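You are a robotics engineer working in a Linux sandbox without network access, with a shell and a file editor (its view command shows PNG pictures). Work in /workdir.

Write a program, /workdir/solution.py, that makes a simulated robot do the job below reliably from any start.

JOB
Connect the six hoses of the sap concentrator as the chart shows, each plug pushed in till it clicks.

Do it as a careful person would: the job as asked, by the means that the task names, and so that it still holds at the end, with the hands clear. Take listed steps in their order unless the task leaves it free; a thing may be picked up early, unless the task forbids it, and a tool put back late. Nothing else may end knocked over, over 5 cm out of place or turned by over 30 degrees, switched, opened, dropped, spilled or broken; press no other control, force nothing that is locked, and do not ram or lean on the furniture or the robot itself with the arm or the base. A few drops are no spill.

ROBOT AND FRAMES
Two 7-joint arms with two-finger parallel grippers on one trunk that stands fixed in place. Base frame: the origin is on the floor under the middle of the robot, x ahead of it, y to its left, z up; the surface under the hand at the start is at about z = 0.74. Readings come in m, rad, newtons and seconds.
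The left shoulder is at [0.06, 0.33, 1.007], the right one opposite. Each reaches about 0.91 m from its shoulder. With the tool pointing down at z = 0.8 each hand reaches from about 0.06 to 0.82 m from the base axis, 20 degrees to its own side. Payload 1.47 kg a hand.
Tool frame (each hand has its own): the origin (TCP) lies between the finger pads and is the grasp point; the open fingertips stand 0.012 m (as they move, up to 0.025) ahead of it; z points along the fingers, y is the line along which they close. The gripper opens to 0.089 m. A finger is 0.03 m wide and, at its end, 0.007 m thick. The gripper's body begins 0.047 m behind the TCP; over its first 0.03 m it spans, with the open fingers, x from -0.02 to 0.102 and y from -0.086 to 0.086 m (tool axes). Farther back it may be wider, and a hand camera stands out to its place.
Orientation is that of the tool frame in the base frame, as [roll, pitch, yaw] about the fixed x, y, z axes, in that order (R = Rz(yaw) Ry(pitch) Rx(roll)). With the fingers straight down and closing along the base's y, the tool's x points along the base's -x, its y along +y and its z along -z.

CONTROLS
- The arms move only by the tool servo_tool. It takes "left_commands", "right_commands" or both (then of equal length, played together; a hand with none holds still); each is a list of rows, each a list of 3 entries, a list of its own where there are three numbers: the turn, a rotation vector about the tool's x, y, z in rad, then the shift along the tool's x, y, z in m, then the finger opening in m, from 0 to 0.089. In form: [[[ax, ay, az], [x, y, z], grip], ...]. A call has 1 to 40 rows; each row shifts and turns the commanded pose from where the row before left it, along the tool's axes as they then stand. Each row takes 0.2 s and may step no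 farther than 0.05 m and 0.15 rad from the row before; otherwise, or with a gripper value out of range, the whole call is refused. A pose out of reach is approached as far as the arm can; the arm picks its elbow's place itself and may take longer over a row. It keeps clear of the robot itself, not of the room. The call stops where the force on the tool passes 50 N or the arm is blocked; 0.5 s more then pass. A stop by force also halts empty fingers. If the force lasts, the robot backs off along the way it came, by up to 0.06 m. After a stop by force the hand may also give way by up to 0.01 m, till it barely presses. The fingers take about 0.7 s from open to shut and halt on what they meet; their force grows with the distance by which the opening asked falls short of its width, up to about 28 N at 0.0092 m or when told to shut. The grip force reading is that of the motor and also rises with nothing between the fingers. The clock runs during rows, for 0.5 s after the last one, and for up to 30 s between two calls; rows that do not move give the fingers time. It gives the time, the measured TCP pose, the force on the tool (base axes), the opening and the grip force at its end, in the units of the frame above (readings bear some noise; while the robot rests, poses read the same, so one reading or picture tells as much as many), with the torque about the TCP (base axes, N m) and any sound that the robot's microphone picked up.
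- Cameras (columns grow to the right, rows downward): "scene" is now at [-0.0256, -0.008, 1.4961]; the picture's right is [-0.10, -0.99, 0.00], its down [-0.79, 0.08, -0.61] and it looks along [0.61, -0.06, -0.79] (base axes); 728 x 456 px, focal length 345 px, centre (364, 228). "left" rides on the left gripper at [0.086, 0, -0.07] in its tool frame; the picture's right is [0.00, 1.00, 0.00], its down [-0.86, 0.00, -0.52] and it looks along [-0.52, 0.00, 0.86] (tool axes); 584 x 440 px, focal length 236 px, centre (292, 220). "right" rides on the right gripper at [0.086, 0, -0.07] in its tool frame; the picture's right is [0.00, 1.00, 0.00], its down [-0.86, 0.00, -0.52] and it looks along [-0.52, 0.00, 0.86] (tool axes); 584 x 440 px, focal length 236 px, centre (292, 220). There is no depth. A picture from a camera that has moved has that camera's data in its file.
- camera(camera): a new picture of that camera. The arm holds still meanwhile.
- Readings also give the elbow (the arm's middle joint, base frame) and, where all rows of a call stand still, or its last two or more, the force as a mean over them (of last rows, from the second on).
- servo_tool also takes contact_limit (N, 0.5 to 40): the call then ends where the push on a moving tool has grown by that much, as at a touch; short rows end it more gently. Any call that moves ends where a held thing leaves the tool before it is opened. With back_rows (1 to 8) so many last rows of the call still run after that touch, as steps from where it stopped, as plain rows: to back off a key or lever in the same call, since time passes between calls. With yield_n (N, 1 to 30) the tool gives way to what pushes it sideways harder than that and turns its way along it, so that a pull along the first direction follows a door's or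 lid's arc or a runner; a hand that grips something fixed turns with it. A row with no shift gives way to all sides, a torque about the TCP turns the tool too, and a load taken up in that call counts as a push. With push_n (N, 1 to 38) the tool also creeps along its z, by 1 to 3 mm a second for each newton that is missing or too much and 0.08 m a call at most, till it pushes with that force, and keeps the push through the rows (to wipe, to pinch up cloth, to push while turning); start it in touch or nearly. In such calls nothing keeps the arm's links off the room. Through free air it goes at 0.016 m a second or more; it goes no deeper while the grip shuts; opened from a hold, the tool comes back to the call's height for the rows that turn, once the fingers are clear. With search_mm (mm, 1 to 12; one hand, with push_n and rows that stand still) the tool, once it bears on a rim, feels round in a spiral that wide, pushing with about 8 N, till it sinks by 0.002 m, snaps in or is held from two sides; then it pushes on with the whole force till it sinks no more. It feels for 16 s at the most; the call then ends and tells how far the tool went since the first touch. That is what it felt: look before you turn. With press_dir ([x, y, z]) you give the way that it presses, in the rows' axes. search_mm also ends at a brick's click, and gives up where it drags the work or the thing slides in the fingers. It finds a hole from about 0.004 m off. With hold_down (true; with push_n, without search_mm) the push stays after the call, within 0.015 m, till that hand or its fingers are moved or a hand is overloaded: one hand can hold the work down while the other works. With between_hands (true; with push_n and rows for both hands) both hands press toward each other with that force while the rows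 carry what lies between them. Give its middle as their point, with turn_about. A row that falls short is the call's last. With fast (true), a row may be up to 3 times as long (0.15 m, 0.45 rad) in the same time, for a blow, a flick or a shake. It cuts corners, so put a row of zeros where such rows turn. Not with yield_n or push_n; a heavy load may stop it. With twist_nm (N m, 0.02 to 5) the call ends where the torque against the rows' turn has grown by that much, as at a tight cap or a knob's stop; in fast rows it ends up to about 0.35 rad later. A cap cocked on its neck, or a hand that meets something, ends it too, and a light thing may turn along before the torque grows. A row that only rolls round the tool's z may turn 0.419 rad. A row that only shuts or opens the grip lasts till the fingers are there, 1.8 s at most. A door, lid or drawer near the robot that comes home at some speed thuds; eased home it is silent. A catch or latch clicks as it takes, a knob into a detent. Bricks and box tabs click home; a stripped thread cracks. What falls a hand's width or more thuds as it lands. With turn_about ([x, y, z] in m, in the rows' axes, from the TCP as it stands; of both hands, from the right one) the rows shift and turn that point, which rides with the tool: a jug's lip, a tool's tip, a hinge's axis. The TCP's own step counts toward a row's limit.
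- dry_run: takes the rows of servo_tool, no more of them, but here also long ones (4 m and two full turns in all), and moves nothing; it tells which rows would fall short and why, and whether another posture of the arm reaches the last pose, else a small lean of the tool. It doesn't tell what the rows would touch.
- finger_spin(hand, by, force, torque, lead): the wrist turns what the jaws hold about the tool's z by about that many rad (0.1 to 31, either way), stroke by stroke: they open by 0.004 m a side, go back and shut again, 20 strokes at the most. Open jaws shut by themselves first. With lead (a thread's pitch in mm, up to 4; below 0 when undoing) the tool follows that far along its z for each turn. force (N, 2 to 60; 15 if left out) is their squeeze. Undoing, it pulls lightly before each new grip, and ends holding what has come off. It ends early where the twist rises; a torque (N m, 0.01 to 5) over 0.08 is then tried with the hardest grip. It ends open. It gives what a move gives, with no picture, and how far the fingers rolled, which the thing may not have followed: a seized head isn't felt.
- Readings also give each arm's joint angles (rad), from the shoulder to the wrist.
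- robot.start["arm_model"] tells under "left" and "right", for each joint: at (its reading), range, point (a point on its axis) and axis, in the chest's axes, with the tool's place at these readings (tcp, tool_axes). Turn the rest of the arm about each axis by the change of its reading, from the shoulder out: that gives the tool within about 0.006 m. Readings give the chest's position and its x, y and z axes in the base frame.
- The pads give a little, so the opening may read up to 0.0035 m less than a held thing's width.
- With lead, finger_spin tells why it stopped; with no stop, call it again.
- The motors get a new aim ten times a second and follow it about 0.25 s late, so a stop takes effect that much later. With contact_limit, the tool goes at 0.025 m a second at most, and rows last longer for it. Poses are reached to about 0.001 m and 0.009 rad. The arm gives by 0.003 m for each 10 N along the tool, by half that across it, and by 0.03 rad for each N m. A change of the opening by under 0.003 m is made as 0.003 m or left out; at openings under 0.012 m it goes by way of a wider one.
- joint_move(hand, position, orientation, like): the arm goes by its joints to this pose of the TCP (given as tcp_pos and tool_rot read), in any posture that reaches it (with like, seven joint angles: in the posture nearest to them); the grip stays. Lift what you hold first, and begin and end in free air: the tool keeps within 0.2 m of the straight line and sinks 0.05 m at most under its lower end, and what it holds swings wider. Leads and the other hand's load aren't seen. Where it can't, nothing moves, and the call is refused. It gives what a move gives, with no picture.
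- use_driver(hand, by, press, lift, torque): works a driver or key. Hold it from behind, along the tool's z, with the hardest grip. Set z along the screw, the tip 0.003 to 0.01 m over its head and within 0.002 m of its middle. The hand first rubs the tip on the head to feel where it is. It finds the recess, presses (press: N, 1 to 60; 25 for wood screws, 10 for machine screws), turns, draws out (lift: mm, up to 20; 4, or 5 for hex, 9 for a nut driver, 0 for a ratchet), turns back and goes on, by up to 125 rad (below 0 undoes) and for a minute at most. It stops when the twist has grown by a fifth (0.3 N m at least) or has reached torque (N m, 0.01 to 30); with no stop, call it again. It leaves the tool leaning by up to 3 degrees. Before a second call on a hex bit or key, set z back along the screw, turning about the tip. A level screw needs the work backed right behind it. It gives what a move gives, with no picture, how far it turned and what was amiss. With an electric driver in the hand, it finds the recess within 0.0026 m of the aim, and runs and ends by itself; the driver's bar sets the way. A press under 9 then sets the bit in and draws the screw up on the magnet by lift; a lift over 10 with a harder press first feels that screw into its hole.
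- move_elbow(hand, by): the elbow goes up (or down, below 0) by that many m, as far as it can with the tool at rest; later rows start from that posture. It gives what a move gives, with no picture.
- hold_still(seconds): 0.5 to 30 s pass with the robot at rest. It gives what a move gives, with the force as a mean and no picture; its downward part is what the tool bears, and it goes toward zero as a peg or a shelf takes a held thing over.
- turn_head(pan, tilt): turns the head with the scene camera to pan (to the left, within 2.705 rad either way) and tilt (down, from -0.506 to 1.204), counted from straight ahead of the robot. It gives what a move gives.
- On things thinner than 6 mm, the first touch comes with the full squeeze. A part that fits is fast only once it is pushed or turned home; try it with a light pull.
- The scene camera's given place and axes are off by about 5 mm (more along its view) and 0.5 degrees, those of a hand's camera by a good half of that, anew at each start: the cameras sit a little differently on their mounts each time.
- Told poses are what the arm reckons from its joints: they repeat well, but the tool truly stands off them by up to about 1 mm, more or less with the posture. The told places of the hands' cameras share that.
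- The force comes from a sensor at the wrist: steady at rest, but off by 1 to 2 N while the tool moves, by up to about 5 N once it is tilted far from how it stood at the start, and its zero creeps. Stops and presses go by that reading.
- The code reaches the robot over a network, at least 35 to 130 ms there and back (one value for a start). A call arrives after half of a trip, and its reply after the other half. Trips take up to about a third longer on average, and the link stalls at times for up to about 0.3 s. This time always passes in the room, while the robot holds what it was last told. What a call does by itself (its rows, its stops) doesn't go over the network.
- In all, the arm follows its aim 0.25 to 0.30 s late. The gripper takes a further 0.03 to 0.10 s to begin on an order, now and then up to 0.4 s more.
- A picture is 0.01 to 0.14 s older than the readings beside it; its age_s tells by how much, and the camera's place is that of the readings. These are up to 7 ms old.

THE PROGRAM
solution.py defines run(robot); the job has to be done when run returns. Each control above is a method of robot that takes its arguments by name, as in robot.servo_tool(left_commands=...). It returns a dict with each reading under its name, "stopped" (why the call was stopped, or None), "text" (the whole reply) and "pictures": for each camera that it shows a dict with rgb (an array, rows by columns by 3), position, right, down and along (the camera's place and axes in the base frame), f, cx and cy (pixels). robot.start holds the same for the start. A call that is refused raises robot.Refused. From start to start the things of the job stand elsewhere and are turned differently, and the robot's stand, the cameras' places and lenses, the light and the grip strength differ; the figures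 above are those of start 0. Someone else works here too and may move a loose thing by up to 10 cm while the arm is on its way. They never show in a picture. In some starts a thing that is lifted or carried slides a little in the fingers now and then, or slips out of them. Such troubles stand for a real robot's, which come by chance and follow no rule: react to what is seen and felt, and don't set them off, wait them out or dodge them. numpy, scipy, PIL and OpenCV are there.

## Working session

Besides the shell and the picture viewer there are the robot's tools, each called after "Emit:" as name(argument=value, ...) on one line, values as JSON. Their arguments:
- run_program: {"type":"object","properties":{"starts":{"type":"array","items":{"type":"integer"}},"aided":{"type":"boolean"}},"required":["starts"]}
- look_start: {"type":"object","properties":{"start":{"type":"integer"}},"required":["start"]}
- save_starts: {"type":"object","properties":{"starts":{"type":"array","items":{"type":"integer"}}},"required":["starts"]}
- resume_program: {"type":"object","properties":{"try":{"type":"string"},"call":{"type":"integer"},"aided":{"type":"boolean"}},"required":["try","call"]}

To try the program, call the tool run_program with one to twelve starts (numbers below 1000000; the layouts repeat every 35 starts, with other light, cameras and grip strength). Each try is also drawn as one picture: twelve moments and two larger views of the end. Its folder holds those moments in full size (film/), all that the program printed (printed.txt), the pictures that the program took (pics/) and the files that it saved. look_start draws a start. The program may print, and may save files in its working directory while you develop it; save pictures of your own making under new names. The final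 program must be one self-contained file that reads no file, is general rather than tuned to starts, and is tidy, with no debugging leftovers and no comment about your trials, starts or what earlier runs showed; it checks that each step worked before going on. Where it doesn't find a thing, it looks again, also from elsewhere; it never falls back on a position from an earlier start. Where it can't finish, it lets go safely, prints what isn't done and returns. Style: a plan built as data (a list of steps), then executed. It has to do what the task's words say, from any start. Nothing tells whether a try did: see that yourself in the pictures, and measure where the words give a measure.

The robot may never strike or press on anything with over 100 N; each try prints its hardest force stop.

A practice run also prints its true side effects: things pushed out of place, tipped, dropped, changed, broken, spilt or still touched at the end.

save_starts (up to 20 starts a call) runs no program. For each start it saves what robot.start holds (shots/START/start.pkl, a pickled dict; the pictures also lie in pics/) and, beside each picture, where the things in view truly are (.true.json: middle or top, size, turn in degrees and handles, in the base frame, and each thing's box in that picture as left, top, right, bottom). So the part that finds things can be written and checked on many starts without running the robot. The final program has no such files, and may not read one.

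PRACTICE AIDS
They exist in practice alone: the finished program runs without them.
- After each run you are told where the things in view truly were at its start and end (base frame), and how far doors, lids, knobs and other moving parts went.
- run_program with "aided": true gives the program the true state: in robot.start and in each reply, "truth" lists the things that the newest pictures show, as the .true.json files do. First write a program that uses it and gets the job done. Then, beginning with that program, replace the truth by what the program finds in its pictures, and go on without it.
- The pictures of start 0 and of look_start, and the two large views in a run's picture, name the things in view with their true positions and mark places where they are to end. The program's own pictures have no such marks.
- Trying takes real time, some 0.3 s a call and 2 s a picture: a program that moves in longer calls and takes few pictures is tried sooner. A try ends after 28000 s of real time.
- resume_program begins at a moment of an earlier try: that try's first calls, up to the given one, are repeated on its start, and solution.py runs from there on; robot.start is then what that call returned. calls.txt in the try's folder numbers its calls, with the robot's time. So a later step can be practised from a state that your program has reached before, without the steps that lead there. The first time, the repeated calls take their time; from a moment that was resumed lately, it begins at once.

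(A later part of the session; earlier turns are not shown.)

```bash
cd /workdir && cat src/c_machine.py src/d_hoses.py
```

```text
# ---------------------------------------------------------------- finding the machine

def find_machine(view):
    """The machine's place, to about a centimetre, from the pattern of its dark sockets."""
    light = cv2.GaussianBlur(np.log(view.rgb.mean(2) + 8), (0, 0), 1.0)
    radius = 0.0174 * view.focal
    around = [ndimage.shift(light, (0.8 * radius * np.sin(a), radius * np.cos(a)), order=1, mode="nearest")
              for a in np.arange(12) * 30 * DEG]
    depth = np.sort(around, 0)[1] - light
    rows, columns = np.nonzero((depth == cv2.dilate(depth, np.ones((5, 5)))) & (depth > 0.25))
    spots = view.onto(np.c_[columns, rows], UP * (TABLE_Z + SOCKET_HEIGHT), UP)[:, :2]
    near = (spots[:, 0] > 0.3) & (spots[:, 0] < 1.0) & (np.abs(spots[:, 1]) < 1.0)
    spots, weight = spots[near], depth[rows, columns][near]
    best = (0.0, None, None)
    for first, second in itertools.permutations(spots, 2):
        span = np.linalg.norm(second - first)
        if span < 0.15 or (first - second)[1] < 0.7 * span:
            continue
        for a, b in zip(*np.nonzero(np.abs(ROW - ROW[:, None] - span) < 0.012)):
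            guess = first + np.outer((ROW - ROW[a]) / (ROW[b] - ROW[a]), second - first)
            gaps = np.linalg.norm(guess[:, None] - spots, axis=2)
            match, gap = gaps.argmin(1), gaps.min(1)
            score = (weight[match] * np.exp(-(gap / 0.006) ** 2)).sum()
            if score > best[0]:
                best = (score, match, gap < 0.008)
    _, match, good = best
    if match is None or good.sum() < 7:
        return None
    start, run = np.linalg.lstsq(np.c_[np.ones(12), ROW][good], spots[match[good]], rcond=None)[0]
    right = run / np.linalg.norm(run)
    return Machine(*(start + ROW.mean() * (run - right)), bearing(right) + np.pi / 2)


def find_ring(view, machine, s, search):
    """The pixel at the middle of the socket expected at s, if its ring shows whole."""
    offset = machine.point(s, 0.0, SOCKET_HEIGHT) - view.position
    distance = np.linalg.norm(offset)
    if distance > 0.45 or offset @ machine.inward < 0.4 * distance:
        return None

    def face(across, up):
        return view.project(machine.point(s + across, 0.0, SOCKET_HEIGHT + up))

    grey = view.rgb.mean(2)
    cell = 0.0005
    small, large = (np.arange(-n, n + 1) * cell for n in (28, 28 + int(search / cell)))
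    disc = (np.hypot(*np.meshgrid(small, small)) > RING_RADIUS + 0.0005).astype(np.float32)
    match = cv2.matchTemplate(sample(grey, face(*np.meshgrid(large, large))), disc, cv2.TM_CCOEFF_NORMED)
    _, quality, _, place = cv2.minMaxLoc(match)
    if quality < 0.6:
        return None
    middle = large[np.array(place) + 28]
    angles = np.arange(24) * 15 * DEG
    spokes = np.c_[np.cos(angles), np.sin(angles)]
    radii = np.linspace(RING_RADIUS - 0.0035, RING_RADIUS + 0.0045, 33)
    for _ in range(2):
        pixels = face(*(middle[:, None, None] + spokes.T[:, :, None] * radii))
        if not view.inside(pixels).all():
            return None
        profile = sample(grey, pixels)
        ring, panel = np.median(profile[:, :4]), np.median(profile[:, -4:])
        if panel < 1.3 * ring or profile[:, -1].min() < (ring + panel) / 2:
            return None
        dark = np.clip((panel - profile) / (panel - ring) * 1.5 - 0.25, 0, 1)
        edge = radii[0] + (dark.sum(1) - 0.5) * (radii[1] - radii[0])
        circle = np.c_[spokes, np.ones(24)]
        fit = np.linalg.lstsq(circle, edge, rcond=None)[0]
        middle = middle + fit[:2]
    if np.std(edge - circle @ fit) > 0.0006 or abs(fit[2] - RING_RADIUS) > 0.001 + 0.08 * search:
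        return None
    return face(*middle)


def calibrate(machine, views):
    """The machine's exact place and each hand camera's mounting, from the sockets seen."""
    hands = list(SHOULDERS)
    guess = np.array([*machine.origin[:2], machine.heading, TABLE_Z, *np.zeros(12)])
    spread = np.array([0.02, 0.02, 0.05, 0.001, *[0.0025, 0.0025, 0.004, 0.004, 0.004, 0.004] * 2])

    def apply(values):
        for view in views:
            view.correct(values[4:].reshape(2, 6)[hands.index(view.name)])
        return Machine(*values[:4])

    def misfit(scaled, seen):
        model = apply(guess + scaled * spread)
        errors = [(view.project(model.point(s, 0.0, SOCKET_HEIGHT)) - pixel) / 0.4 for view, s, pixel in seen]
        return np.concatenate([*errors, scaled])

    scaled = np.zeros(16)
    for search in (0.026, 0.012, 0.005):
        seen = [(view, s, find_ring(view, machine, s, search)) for view in views for s in ROW]
        seen = [sight for sight in seen if sight[2] is not None]
        scaled = optimize.least_squares(misfit, scaled, args=(seen,), loss="soft_l1", f_scale=2.0).x
        machine = apply(guess + scaled * spread)
    counts = [sum(view.name == hand for view, _, _ in seen) for hand in hands]
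    if min(counts) < 6 or np.median(np.abs(misfit(scaled, seen))) > 2.0:
        return None
    return machine, dict(zip(hands, (scaled * spread)[4:].reshape(2, 6)))


# ---------------------------------------------------------------- finding the hoses

PATH_STEP = 0.005


def unhidden(view, pixels):
    """Which pixels of a hand camera lie above the fingers or between them."""
    across, down = np.moveaxis((pixels - view.centre) / view.focal, -1, 0)
    return view.inside(pixels) & ((down < 0.1) | ((np.abs(across) < 0.07) & (down < 0.4)))


def likeness(ratio, colour):
    """From 0 to 1, how much pixels look like a hose; `ratio` is their colour over the table's."""
    red, green, blue = np.moveaxis(ratio, -1, 0)
    light = ratio.mean(-1)
    chroma = (red - (green + blue) / 2 + 0.866j * (green - blue)) / (light + 0.03)
    if colour == "black":
        return np.clip((0.56 - light) / 0.24, 0, 1) * np.clip((0.6 - np.abs(chroma)) / 0.2, 0, 1)
    hue, leeway, saturation = TINTS[colour]
    match = np.clip((leeway - np.abs(wrap(np.angle(chroma) - hue))) / (6 * DEG), 0, 1)
    return match * np.clip((np.abs(chroma) / saturation - 0.2) / 0.55, 0, 1)


def paleness(ratio):
    """From 0 to 1, how much pixels look like a plug's grey pin."""
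    red, green, blue = np.moveaxis(ratio, -1, 0)
    return np.clip((blue / (red + 0.03) - 1.03) / 0.15, 0, 1) * np.clip((red / (blue + 0.03) - 0.5) / 0.15, 0, 1) \
        * np.clip((green - 0.55) / 0.2, 0, 1)


def table_edges(machine, views):
    """The table's left, right and front edge in the machine's frame: where the light drops."""
    def drop(view, s, d, places):
        pixels = view.project(machine.point(s, d))
        light = ndimage.grey_closing(np.median(np.log(sample(view.rgb, pixels).mean(2) + 5), axis=1), 30)
        seen = view.inside(pixels).all(1)
        slope = ndimage.gaussian_filter1d(light, 3, order=1) * ndimage.binary_erosion(seen, iterations=5)
        return places[slope.argmin()]

    out, across = np.arange(0.03, 0.3, 0.001), np.linspace(0.0, 0.25, 60)[None]
    left, right, front = -0.07 - out, ROW[-1] + 0.05 + out, 0.14 + out
    return (drop(views[0], left[:, None], across, left), drop(views[1], right[:, None], across, right),
            drop(views[0], across, front[:, None], front))


Plug = namedtuple("Plug", "colour front heading pitch")


class TableMap:
    """The table seen from above, put together from hand camera pictures."""

    def __init__(self, machine, edges, views, window, cell):
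        self.machine, self.cell = machine, cell
        self.corner = np.array([window[0], window[2]])
        s, d = np.meshgrid(np.arange(window[0], window[1], cell), np.arange(window[2], window[3], cell))
        left, right, front = edges
        behind = (d < 0.003) & (s > MACHINE_ENDS[0]) & (s < MACHINE_ENDS[1])
        table = (s > left + 0.005) & (s < right - 0.005) & (d < front - 0.005) & ~behind
        points = machine.point(s, d, 0.005)
        ratio, total = np.zeros(points.shape), np.zeros(s.shape)
        for view in views:
            pixels = view.project(points)
            seen = table & unhidden(view, pixels)
            if seen.any():
                colours = sample(view.rgb, pixels)
                view.table_colour = np.median(colours[seen], 0) + 1
                weight = seen * (0.3 / np.linalg.norm(points - view.position, axis=2)) ** 24
                ratio += colours / view.table_colour * weight[..., None]
                total += weight
        ratio = np.where(total[..., None] > 0, ratio / np.maximum(total, 1e-30)[..., None], 1.0).astype(np.float32)
        self.pale = paleness(ratio)
        self.likeness = {colour: likeness(ratio, colour).astype(np.float32) for colour in CHART}
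        self.plugs = {colour: self.find_plugs(colour) for colour in CHART}
        self.paths = {colour: self.find_path(colour) for colour in CHART}
        self.masks = {colour: self.find_mask(colour) for colour in CHART}
        self.gaps = {}

    def cells(self, points):
        return (self.machine.local(points)[..., :2] - self.corner) / self.cell

    def places(self, cells):
        s, d = np.moveaxis(np.asarray(cells) * self.cell + self.corner, -1, 0)
        return self.machine.point(s, d)

    def patch(self, image, points, headings, ahead, aside):
        """The image over a rectangle at each point, turned by its heading: one row per point."""
        x, y = (part.ravel() for part in np.meshgrid(ahead, aside))
        cos, sin = np.cos(headings)[:, None], np.sin(headings)[:, None]
        offsets = np.stack([cos * x - sin * y, sin * x + cos * y, 0 * cos * x], -1)
        return sample(image, self.cells(np.reshape(points, (-1, 1, 3)) + offsets))

    def plug_scores(self, colour, fronts, headings):
        def mean(image, first, last, aside):
            return self.patch(image, fronts, headings, np.linspace(first, last, 6), aside).mean(1)

        like = self.likeness[colour]
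        sides = [mean(like, -0.023, -0.002, [y, 1.2 * y]) for y in (-0.0047, 0.0047)]
        flanks = [mean(like, -0.023, 0.0, [y, 1.25 * y]) for y in (-0.0105, 0.0105)]
        return (0.5 * np.minimum(*sides) + 0.5 * np.mean(sides, 0) - 0.25 * (np.mean(flanks, 0) + np.minimum(*flanks))
                + 0.3 * mean(like, -0.004, -0.001, [-0.005, 0.0, 0.005])
                - 0.8 * mean(like, 0.002, 0.012, [-0.005, 0.0, 0.005])
                + 0.3 * mean(self.pale, 0.003, 0.012, [-0.001, 0.001])
                + 0.2 * mean(like, -0.045, -0.03, [-0.001, 0.001]))

    def find_plugs(self, colour):
        """Plugs of this colour lying on the table, the clearest first."""
        thick = cv2.GaussianBlur(self.likeness[colour], (0, 0), 0.006 / self.cell)
        size = int(0.02 / self.cell) | 1
        rows, columns = np.nonzero((thick == cv2.dilate(thick, np.ones((size, size)))) & (thick > 0.45))
        found = []
        for index in np.argsort(-thick[rows, columns])[:10]:
            middle = self.places([columns[index], rows[index]])
            turns, ahead = (part.ravel() for part in np.meshgrid(np.arange(36) * 10 * DEG, np.arange(3, 12) * 0.002))
            tries = np.c_[middle[0] + ahead * np.cos(turns), middle[1] + ahead * np.sin(turns), turns]
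            for scale in (0.0, 1.0, 0.5, 0.25):
                if scale:
                    nudges = np.array(list(itertools.product(range(-2, 3), repeat=3)))
                    tries = best + nudges * scale * [0.0012, 0.0012, 4 * DEG]
                scores = self.plug_scores(colour, np.c_[tries[:, :2], 0 * tries[:, 0]], tries[:, 2])
                best = tries[scores.argmax()]
            front = np.array([best[0], best[1], self.machine.origin[2] + BODY_RADIUS]) - 0.001 * along(best[2])
            found.append((scores.max(), Plug(colour, front, best[2], 0.0)))
        plugs = []
        for score, plug in sorted(found, key=lambda item: -item[0]):
            if score > 0.95 and all(np.linalg.norm(plug.front - other.front) > 0.014 for other in plugs):
                plugs.append(plug)
        return plugs[:2]

    def follow(self, ridge, point, heading, length):
        """Points along a hose from here on, across short gaps where others cover it."""
        turns = np.linspace(-0.6, 0.6, 25)
        path, lost = [], 0
        while len(path) * PATH_STEP < length and lost * PATH_STEP < 0.05:
            rays = self.patch(ridge, point, heading + turns, np.linspace(0.003, 0.024, 8), [0.0])
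            scores = rays @ np.linspace(1.5, 0.5, 8) / 8 - 0.3 * turns ** 2
            if scores.max() > 0.05:
                heading += turns[scores.argmax()]
            point = point + PATH_STEP * along(heading)
            path.append(point)
            lost = 0 if self.value(ridge, point) > 0.15 else lost + 1
        return path[:len(path) - lost]

    def find_path(self, colour):
        """Points along the hose of this colour, from one of its plugs if any shows."""
        narrow, wide = (cv2.GaussianBlur(self.likeness[colour], (0, 0), width / self.cell) for width in (0.002, 0.008))
        ridge = np.clip(1.6 * narrow - 1.3 * wide, 0, 1)
        paths = [self.follow(ridge, plug.front - PLUG_LENGTH * along(plug.heading), plug.heading + np.pi, HOSE_LENGTH)
                 for plug in self.plugs[colour]]
        if len(paths) == 2 and max(map(len, paths)) * PATH_STEP < 0.9 * HOSE_LENGTH:
            paths = [paths[0] + paths[1][::-1]]
        if not paths:
            line = cv2.GaussianBlur(ridge, (0, 0), 0.01 / self.cell) * ridge
            point = self.places(cv2.minMaxLoc(line)[3])
            headings = np.arange(18) * 10 * DEG
            heading = headings[self.patch(ridge, point, headings, np.linspace(-0.02, 0.02, 9), [0.0]).sum(1).argmax()]
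            back, forth = (self.follow(ridge, point, heading + turn, HOSE_LENGTH) for turn in (np.pi, 0.0))
            paths = [back[::-1] + [point] + forth]
        return np.reshape(max(paths, key=len), (-1, 3)) * [1, 1, 0] + UP * (self.machine.origin[2] + HOSE_RADIUS)

    def find_mask(self, colour):
        """The cells that this hose covers. Black counts only along its path, since shadows are dark too."""
        mask = np.zeros(self.pale.shape, np.uint8)
        for point in self.paths[colour]:
            cv2.circle(mask, np.rint(self.cells(point)).astype(int), round(HOSE_RADIUS / self.cell), 1, -1)
        for plug in self.plugs[colour]:
            ends = [plug.front + ahead * along(plug.heading) for ahead in (0.011, -0.023)]
            cv2.line(mask, *np.rint(self.cells(ends)).astype(int), 1, round(2 * BODY_RADIUS / self.cell))
        if colour != "black":
            core = np.ones((round(0.004 / self.cell),) * 2)
            mask |= cv2.morphologyEx((self.likeness[colour] > 0.5).astype(np.uint8), cv2.MORPH_OPEN, core)
        return mask > 0

    def value(self, image, points):
        return sample(image, self.cells(np.reshape(points, (1, -1, 3))))[0]

    def gap(self, colour):
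        """An image of the distance to the nearest hose of another colour."""
        if colour not in self.gaps:
            others = np.any([mask for other, mask in self.masks.items() if other != colour], 0)
            self.gaps[colour] = cv2.distanceTransform((~others).astype(np.uint8), cv2.DIST_L2, 5) * self.cell
        return self.gaps[colour]

    def lies_on(self, upper, lower):
        path = self.paths[lower]
        if len(path) == 0:
            return False
        covered = self.value(self.likeness[upper], path) > 0.5 + self.value(self.likeness[lower], path)
        return bool(np.any(covered & (self.value(self.masks[upper].astype(np.float32), path) > 0.5)))

    def clearance(self, colour, point, heading, length, width):
        """How far other hoses keep from a rectangle round this point."""
        return float(self.patch(self.gap(colour), point, [heading], np.linspace(-length, length, 9) / 2,
                                np.linspace(-width, width, 9) / 2).min())

    def stretch_near(self, colour, point, heading):
        """The middle line of the hose close to where it is expected, or None."""
        aside, turns = (part.ravel() for part in np.meshgrid(np.arange(-20, 21) * 0.0005, np.arange(-8, 9) * 3 * DEG))
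        points = point + np.outer(aside, along(heading + np.pi / 2))
        core, flanks = (self.patch(self.likeness[colour], points, heading + turns, np.linspace(-0.015, 0.015, 9), lines)
                        .mean(1) for lines in ([-0.0025, 0.0, 0.0025], [-0.006, 0.006]))
        best = np.argmax(core - flanks)
        return (points[best], heading + turns[best]) if (core - flanks)[best] > 0.3 else None


def plug_axes(heading, pitch):
    return Rotation.from_euler("ZY", [heading, -pitch]).as_matrix()


def outline(view, front, axes, rings, skip):
    """Points on the silhouette of a round, convex part, in its own frame, and their outward normals."""
    angles = np.arange(16) * np.pi / 8
    corners = np.concatenate([np.c_[np.full(16, t), r * np.cos(angles), r * np.sin(angles)] for t, r in rings])
    pixels = view.project(front + corners @ axes.T)
    hull = cv2.convexHull(pixels.astype(np.float32), returnPoints=False).ravel()
    points, normals = [], []
    for a, b in zip(hull, np.roll(hull, -1)):
        run = pixels[b] - pixels[a]
        length = np.linalg.norm(run)
        normal = np.array([run[1], -run[0]]) / (length + 1e-9)
        normal *= np.sign(normal @ (pixels[a] - pixels.mean(0)))
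        count = int(round(length / 1.5))
        for share in (np.arange(count) + 0.5) / max(count, 1):
            point = corners[a] + share * (corners[b] - corners[a])
            if not skip(point):
                points.append(point)
                normals.append(normal)
    return np.reshape(points, (-1, 3)), np.reshape(normals, (-1, 2))


def edge_offsets(image, pixels, normals, span, least):
    """How far out along each normal the image falls most steeply; nan where it does not."""
    steps = np.arange(-span - 1.5, span + 1.6, 0.5)
    profile = sample(image, pixels[:, None] + steps[:, None] * normals[:, None])
    fall = -ndimage.gaussian_filter1d(profile, 1.2, axis=1, order=1, mode="nearest")
    peak = (fall * np.exp(-0.5 * (steps / span) ** 2))[:, 3:-3].argmax(1) + 3
    before, at, after = (fall[np.arange(len(peak)), peak + k] for k in (-1, 0, 1))
    shift = np.clip(0.5 * (before - after) / np.minimum(before - 2 * at + after, -1e-6), -1, 1)
    return np.where(at > least, steps[peak] + 0.5 * shift, np.nan)


def plug_images(view, colour):
    """Two images in which the plug's body and its pin stand out bright."""
    ratio = view.rgb / view.table_colour
    light = ratio.mean(2)
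    body = -0.6 * np.log(light + 0.1) if colour == "black" else likeness(ratio, colour) * (0.5 + 0.7 * light)
    return body.astype(np.float32), np.log(ratio[..., 2] + 0.1).astype(np.float32)


def fit_plug(plug, views):
    """The plug's place in space from its outline in several pictures, or None if that does not fit."""
    parts = [([(0.0, 0.0073), (-BODY_LENGTH, 0.0073), (-PLUG_LENGTH, TAPER_RADIUS)], lambda p: p[0] < 1e-4 - PLUG_LENGTH),
             ([(0.0, PIN_RADIUS), (PIN_LENGTH - 0.0035, PIN_RADIUS), (PIN_LENGTH - 0.001, 0.0023), (PIN_LENGTH, 0.0005)],
              lambda p: p[0] < 0.005)]
    images = [plug_images(view, plug.colour) for view in views]
    guess = np.array([*plug.front, plug.heading, plug.pitch, *np.zeros(2 * len(views))])
    spread = np.array([0.01, 0.01, 0.01, 0.3, 0.2, *np.full(2 * len(views), 0.5)])

    def misfit(scaled, edges):
        values = guess + scaled * spread
        axes = plug_axes(*values[3:5])
        errors = [((view.project(values[:3] + points @ axes.T) - pixels) * normals).sum(1) + swell
                  for (view, points, normals, pixels), swell in zip(edges, values[5:])]
        return np.concatenate([*errors, scaled])

    scaled = np.zeros(len(guess))
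    for span in (5.0, 4.0, 3.0, 2.0, 2.0):
        values = guess + scaled * spread
        axes = plug_axes(*values[3:5])
        edges, expected = [], 0
        for view, pair in zip(views, images):
            for (rings, skip), image in zip(parts, pair):
                points, normals = outline(view, values[:3], axes, rings, skip)
                if not len(points):
                    return None
                pixels = view.project(values[:3] + points @ axes.T)
                offsets = edge_offsets(image, pixels, normals, span, 0.02)
                good = np.isfinite(offsets) & unhidden(view, pixels)
                edges.append((view, points[good], normals[good], (pixels + offsets[:, None] * normals)[good]))
                expected += len(points)
        scaled = optimize.least_squares(misfit, scaled, args=(edges,), loss="cauchy", f_scale=0.15 * span).x
    values = guess + scaled * spread
    if (np.abs(misfit(scaled, edges)[:-len(guess)]) < 0.8).sum() < 0.55 * expected:
        return None
    return Plug(plug.colour, values[:3], values[3], values[4])



def shows_plug(view, machine, socket, colour):
    """Whether a plug of this colour sticks out of the socket."""
    s, d = np.meshgrid(SOCKETS[socket] + np.linspace(-0.003, 0.003, 3), np.linspace(0.01, 0.026, 7))
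    pixels = view.project(machine.point(s, d, SOCKET_HEIGHT))
    return likeness(sample(view.rgb, pixels) / view.table_colour, colour).mean() > 0.45
```

```bash
cd /workdir && cat src/e_moves.py
```

```text
# ---------------------------------------------------------------- choosing the moves

GRIP_TILT = 5 * DEG         # keeps the wrist off the tanks while a plug goes in
GRIP_BACK = 0.023           # from the front of a plug's body back to the TCP
FINGER_LENGTH = 0.0255      # from the TCP to the tips of nearly shut fingers
PLUG_OPENING, HOSE_OPENING = 0.022, 0.016
CARRY_HEIGHT, HANG_HEIGHT = 0.105, 0.39
TAIL_BACK = 0.09            # how far behind a lifted plug its hose hangs down
BOW_RADIUS = 0.09           # of the curve in which a hose leaves its socket

# `plug` is None for a grip on the hose itself; `overhang` reaches to the front of the plug's body.
Grip = namedtuple("Grip", "colour hand pose overhang plug")
Move = namedtuple("Move", "cost grip route socket")


def grip_opening(grip):
    return HOSE_OPENING if grip.plug is None else PLUG_OPENING


def tip_corners(opening):
    return np.array([[x, y * (0.007 + opening / 2), FINGER_LENGTH] for x in (-0.015, 0.015) for y in (-1, 1)])


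def standing(machine, pose, opening):
    """The pose at the height where the fingertips touch the table."""
    return pose.at_height(machine.origin[2] - (tip_corners(opening) @ pose.axes[2]).min())


def plug_grasp(machine, plug):
    pose = Pose(plug.front - GRIP_BACK * along(plug.heading), plug.heading, GRIP_TILT + plug.pitch)
    return standing(machine, pose, PLUG_OPENING)


def room(machine, pose, opening, filled=()):
    """The hand's least distance from the machine and the plugs in the `filled` sockets."""
    side = 0.053 + opening / 2
    shape = [(-0.02, side, -0.038), (0.02, side, -0.038), (-0.02, 0.0, -0.047), (0.065, 0.02, -0.065),
             (0.11, 0.02, -0.06), (-0.035, 0.045, -0.15), (0.04, 0.045, -0.15)]
    corners = np.concatenate([tip_corners(opening), shape, np.multiply(shape, [1, -1, 1])])
    s, d, h = machine.local(pose.point + corners @ pose.axes.T).T
    front = np.select([h > 0.26, h > 0.115], [-0.15, -0.018], 0.0)
    for socket in filled:
        front[(np.abs(s - SOCKETS[socket]) < 0.03) & (h < 0.08)] = PLUG_LENGTH
    return float(np.max([d - front, MACHINE_ENDS[0] - s, s - MACHINE_ENDS[1]], axis=0).min())


def passable(machine, hand, waypoints, opening=PLUG_OPENING):
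    """The way from the first waypoint to the last, bent to stay within reach and off the machine."""
    route = []
    for pose in interpolate(waypoints, 0.06, 0.45)[1:-1]:
        pose = leaning(hand, pose)
        while room(machine, pose, opening) < 0.004:
            pose = pose.moved(-0.005 * machine.inward)
        route.append(pose)
    return route + [waypoints[-1]]


def gate(machine, socket):
    """Where a plug waits, above and in front of its socket."""
    return Pose(machine.point(SOCKETS[socket], 0.058, CARRY_HEIGHT), machine.heading, GRIP_TILT)


def bend(machine, socket, pose):
    """By how much a hose from this socket has curved to the right when it passes through the pose."""
    chord = bearing(pose.point - machine.socket(socket))
    return wrap(chord - machine.heading - np.pi) + wrap(pose.heading - chord)


def closing_gate(machine, grasp, first, second):
    """The gate of the second socket, wound so that the hose ends in a plain bow without a twist."""
    side = np.sign(SOCKETS[second] - SOCKETS[first])
    return gate(machine, second)._replace(heading=grasp.heading + side * np.pi - bend(machine, first, grasp))


def bow_waypoints(machine, grasp, first, second, end):
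    """Swings the second plug round the first one's socket."""
    side = np.sign(SOCKETS[second] - SOCKETS[first])
    start = grasp.at_height(end.point[2])
    corner = end._replace(heading=end.heading - side * 40 * DEG).moved(
        -side * 0.035 * machine.right - 0.045 * machine.inward)
    s, d, _ = (machine.local([start.point, corner.point]) - [SOCKETS[first], PLUG_LENGTH, 0.0]).T
    radii, angles, headings = (np.linspace(*pair, 6)[1:-1] for pair in
                               (np.hypot(s, d), np.arctan2(s, d), (start.heading, corner.heading)))
    points = machine.point(SOCKETS[first] + radii * np.sin(angles),
                           np.clip(PLUG_LENGTH + radii * np.cos(angles), 0.1, 0.26), CARRY_HEIGHT)
    return [start, *(Pose(point, heading, GRIP_TILT) for point, heading in zip(points, headings)), corner, end]


def laid_hose(machine, socket, swing, length):
    """The point and heading this far along a hose that curves from its socket by `swing`, then runs straight."""
    turned = np.clip(swing, -length / BOW_RADIUS, length / BOW_RADIUS)
    straight = length - BOW_RADIUS * abs(turned)
    s = np.sign(swing) * BOW_RADIUS * (1 - np.cos(turned)) + straight * np.sin(turned)
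    d = BOW_RADIUS * np.sin(abs(turned)) + straight * np.cos(turned)
    return machine.point(SOCKETS[socket] + s, PLUG_LENGTH + d, BODY_RADIUS), machine.heading + np.pi + turned


def hanging_waypoints(machine, hand, grasp, socket, swing, end):
    """Lifts the whole hose clear, then lays it down from its far plug toward the socket's gate."""
    laying = []
    for length, height in ((0.40, HANG_HEIGHT), (0.30, 0.31), (0.22, 0.23), (0.16, 0.16)):
        point, heading = laid_hose(machine, socket, swing, length)
        heading = end.heading + min(1.0, length / 0.3) * wrap(heading + np.pi - end.heading)
        pose = Pose(point, heading, GRIP_TILT).at_height(machine.origin[2] + height)
        heading = relaxed(hand, pose.moved(TAIL_BACK * along(heading))).heading
        laying.append(pose._replace(heading=heading).moved(TAIL_BACK * along(heading)))
    s = np.clip(machine.local(grasp.point)[0], -0.05, ROW[-1] + 0.05)
    return [grasp.moved(0.08 * UP), Pose(machine.point(s, 0.17, HANG_HEIGHT), grasp.heading, GRIP_TILT), *laying, end]


class Chooser:
    """Weighs the moves that one survey of the table allows."""

    def __init__(self, machine, edges, table, seated, setbacks):
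        self.machine, self.edges, self.table = machine, edges, table
        self.seated, self.setbacks = seated, setbacks

    def anchor(self, colour):
        """The hose's sockets as (filled, empty) if just one of them is filled."""
        first, second = sorted(CHART[colour], key=lambda socket: socket not in self.seated)
        return (first, second) if first in self.seated and second not in self.seated else None

    def edge_distance(self, point):
        s, d, _ = self.machine.local(point)
        return min(s - self.edges[0], self.edges[1] - s, self.edges[2] - d)

    def setback(self, colour, hand, point):
        """Makes what has gone wrong before less attractive."""
        return sum((1.5 if hand == tried else 0.7) for failed, tried, place in self.setbacks
                   if failed == colour and np.linalg.norm((place - point)[:2]) < 0.015)

    def grip_cost(self, grip):
        pose, opening = grip.pose, grip_opening(grip)
        clearance = self.table.clearance(grip.colour, pose.point, pose.heading, 0.032, opening + 0.014)
        if (clearance < 0.0005 or self.edge_distance(pose.point) < 0.005
                or room(self.machine, pose, opening, self.seated) < 0.005):
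            return np.inf
        return (strain_cost(grip.hand, [pose]) + max(0.0, 1 - clearance / 0.008)
                + self.setback(grip.colour, grip.hand, pose.point))

    def usable(self, colour, places):
        """(cost, grip) for each way to take hold at these (pose, overhang, plug)."""
        grips = [Grip(colour, hand, wound_pose, overhang, plug) for pose, overhang, plug in places
                 for hand in SHOULDERS for wound_pose in windings(hand, pose)]
        return [(cost, grip) for cost, grip in ((self.grip_cost(grip), grip) for grip in grips) if np.isfinite(cost)]

    def plug_grips(self, colour):
        return self.usable(colour, [(plug_grasp(self.machine, plug), GRIP_BACK, plug)
                                    for plug in self.table.plugs[colour]])

    def stretches(self, colour):
        """(point, heading toward the nearer loose end, length to that end) along the hose."""
        path, anchor = self.table.paths[colour], self.anchor(colour)
        if anchor and len(path) and not self.table.plugs[colour]:
            distance = np.linalg.norm(path[[0, -1]] - self.machine.socket(anchor[0]), axis=1)
            path = path if distance[0] > distance[1] else path[::-1]
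        found = []
        for index in range(3, len(path) - 3, 2):
            heading, length = bearing(path[index - 3] - path[index + 3]), (index + 1) * PATH_STEP
            if not anchor and length > HOSE_LENGTH / 2:
                heading, length = heading + np.pi, HOSE_LENGTH - length
            if 0.018 < length < 0.6 * HOSE_LENGTH:
                found.append((path[index], heading, length))
        return found

    def hose_grips(self, colour):
        return self.usable(colour, [(standing(self.machine, Pose(point, heading), HOSE_OPENING), length + PLUG_LENGTH, None)
                                    for point, heading, length in self.stretches(colour)])

    def spot_cost(self, colour, plug):
        """How bad a place this is to leave a plug that is to be taken up again."""
        middle = plug.front - 0.015 * along(plug.heading)
        if (self.edge_distance(plug.front) < 0.04
                or room(self.machine, plug_grasp(self.machine, plug), PLUG_OPENING, SOCKETS) < 0.015):
            return np.inf
        clearance = self.table.clearance(colour, middle, plug.heading, 0.05, 0.002)
        return 2 * max(0.0, 1 - clearance / 0.055) ** 2 + max(0.0, 1 - self.edge_distance(plug.front) / 0.06)

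    def onward_cost(self, colour, plug, anchor):
        """How hard it would be to bring this plug to a socket."""
        costs = [np.inf]
        for hand in SHOULDERS:
            for grasp in windings(hand, plug_grasp(self.machine, plug)):
                ends = ([closing_gate(self.machine, grasp, *anchor)] if anchor else
                        [end for socket in CHART[colour] for end in windings(hand, gate(self.machine, socket))])
                costs += [strain_cost(hand, [grasp, end]) + (0.1 * abs(end.heading - grasp.heading) if anchor else 0)
                          for end in ends]
        return min(costs)

    def tails(self, colour, first, second):
        """(cost, swing) for the ways the hose may be left lying once its first plug is in."""
        found = []
        for swing in np.array([-85, -77, -70, -63, -56, 56, 63, 70, 77, 85]) * DEG:
            plug = Plug(colour, *laid_hose(self.machine, first, swing, HOSE_LENGTH + 0.015), 0.0)
            cost = self.spot_cost(colour, plug)
            if np.isfinite(cost):
                found.append((cost + min(4.0, self.onward_cost(colour, plug, (first, second))), swing))
        return found

    def best(self, drafts, count=6):
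        """Works the cheapest drafts of (cost, grip, waypoints, socket) out into moves."""
        moves = []
        for cost, grip, waypoints, socket in sorted(drafts, key=lambda draft: draft[0]):
            if len(moves) == count or not np.isfinite(cost):
                break
            route = passable(self.machine, grip.hand, [grip.pose, *waypoints])
            if np.isfinite(strain_cost(grip.hand, route)):
                moves.append(Move(cost, grip, route, socket))
        return moves

    def first_plugs(self, colour):
        drafts = []
        grips = self.plug_grips(colour)
        for first, second in itertools.permutations(CHART[colour]) if grips else ():
            for (tail_cost, swing), (cost, grip) in itertools.product(self.tails(colour, first, second), grips):
                for end in windings(grip.hand, gate(self.machine, first)):
                    waypoints = hanging_waypoints(self.machine, grip.hand, grip.pose, first, swing, end)
                    strain = strain_cost(grip.hand, [leaning(grip.hand, pose) for pose in waypoints[2:-1]] + [end])
                    turn = abs(waypoints[2].heading - grip.pose.heading)
                    askew = abs(waypoints[2].heading - end.heading - swing)
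                    drafts.append((cost + tail_cost + strain + 0.08 * turn + 0.6 * askew, grip, waypoints, first))
        return self.best(drafts)

    def second_plugs(self, colour):
        first, second = self.anchor(colour)
        drafts = []
        for cost, grip in self.plug_grips(colour):
            plain = closing_gate(self.machine, grip.pose, first, second)
            for end in windings(grip.hand, plain):
                twist = 4.0 if abs(end.heading - plain.heading) > 1 else 0.0
                drafts.append((cost + twist + strain_cost(grip.hand, [end]), grip,
                               bow_waypoints(self.machine, grip.pose, first, second, end), second))
        return self.best(drafts)

    def layings(self, grip, pose):
        """Drafts that lay what is gripped down again, with its plug in the clear and within easy reach."""
        anchor = self.anchor(grip.colour)
        drafts = []
        for across, d, turn in itertools.product(np.arange(-6, 7) * 0.04, np.arange(0.11, 0.28, 0.03),
                                                 np.arange(-2, 3) * 25 * DEG):
            point = self.machine.point(self.machine.local(pose.point)[0] + across, d)
            end = Pose(point, pose.heading + turn, grip.pose.tilt).at_height(grip.pose.point[2] + 0.015)
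            plug = Plug(grip.colour, end.point + grip.overhang * along(end.heading), end.heading, 0.0)
            if anchor:
                distance = np.linalg.norm((point - self.machine.socket(anchor[0]))[:2])
                share = distance / (HOSE_LENGTH + 2 * PLUG_LENGTH - grip.overhang)
                if not 0.6 < share < 0.92 or abs(wrap(end.heading - bearing(point - self.machine.socket(anchor[0])))) > 1.0:
                    continue
            cost = self.spot_cost(grip.colour, plug) + strain_cost(grip.hand, [end])
            if np.isfinite(cost):
                shift = end.point - pose.point
                cost += (self.onward_cost(grip.colour, plug, anchor) + 2 * np.linalg.norm(shift[:2]) + 0.3 * abs(turn)
                         + 6 * max(0.0, -shift @ along(pose.heading)))
                height = max(pose.point[2], self.machine.origin[2] + 0.085)
                drafts.append((cost, grip, [pose.at_height(height), end.at_height(end.point[2] + 0.04), end], None))
        return drafts

    def shifts(self, colour):
        grips = [(cost + 12 * grip.overhang, grip) for cost, grip in self.plug_grips(colour) + self.hose_grips(colour)]
        return self.best([(cost + draft[0], *draft[1:]) for cost, grip in sorted(grips, key=lambda item: item[0])[:4]
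                          for draft in self.layings(grip, grip.pose)])

    def rakes(self, colour):
        """Moves that reach behind a hose with shut fingers and draw it away from the machine."""
        moves = []
        for point, heading, length in self.stretches(colour):
            s, d, _ = self.machine.local(point)
            slant = abs(np.sin(heading - self.machine.heading - np.pi / 2))
            behind = max(0.0135, d - 0.013 - 0.015 * slant)
            if d > 0.1 or slant > 0.7:
                continue
            corridor = self.machine.point(s, np.arange(behind, 0.14, 0.01))
            gaps = self.table.value(self.table.gap(colour), corridor)
            cost = (8 * abs(length - 0.04) + max(0.0, 0.012 + 0.015 * slant - (d - behind)) / 0.003
                    + 3 * max(0.0, 1 - gaps[0] / 0.018) + 1.5 * np.mean(gaps < 0.02))
            for hand, side in itertools.product(SHOULDERS, (-1, 1)):
                route = [raking(self.machine, hand, corner, side, self.seated) for corner in corridor]
                if all(route):
                    total = cost + strain_cost(hand, route) + self.setback(colour, hand, route[0].point)
                    moves.append(Move(total, Grip(colour, hand, route[0], length, None), route[1:], None))
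        return sorted((move for move in moves if np.isfinite(move.cost)), key=lambda move: move.cost)

    def lies_free(self, colour):
        """Whether a plug of this hose stays within the hand's reach when all sockets are filled."""
        return any(room(self.machine, plug_grasp(self.machine, plug), PLUG_OPENING, SOCKETS) > 0.007
                   for plug in self.table.plugs[colour])

    def order(self, colours):
        """Hoses that lie on top go first, and so do those that another's bow would cover."""
        def harm(early, late):
            left, right = sorted(SOCKETS[socket] for socket in CHART[early])
            places = [self.machine.local(plug.front) for plug in self.table.plugs[late]]
            covered = [left - 0.03 < s < right + 0.03 and d < 0.19 for s, d, _ in places]
            return (1.5 * self.table.lies_on(late, early) + 0.4 * sum(covered) + all(covered)
                    + 10 * bool(self.anchor(late)) + 2 * blocked[early])

        blocked = {colour: not self.plug_grips(colour) for colour in colours}
        harms = {pair: harm(*pair) for pair in itertools.permutations(colours, 2)}
        return min(itertools.permutations(colours),
                   key=lambda order: sum(harms[pair] for pair in itertools.combinations(order, 2)))


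def strain_cost(hand, poses):
    worst = max(effort(hand, pose) for pose in poses)
    return 2 * worst ** 2 if worst < 1 else np.inf


def raking(machine, hand, corner, side, filled):
    """Shut fingers with their lowest edge at `corner`, leaning just enough for the hand to clear the machine."""
    heading = wound(hand, corner, machine.heading - side * np.pi / 2)
    for roll in np.arange(4, 41, 2) * DEG:
        pose = Pose(corner, heading, 0.0, side * roll)
        pose = pose.moved(-pose.axes @ [0.0, -side * 0.007, FINGER_LENGTH])
        tips = machine.local(corner)[1] - 0.014 * np.cos(roll)
        if room(machine, pose, 0.0, filled) > min(0.006, tips - 0.0005):
            return pose
    return None
```

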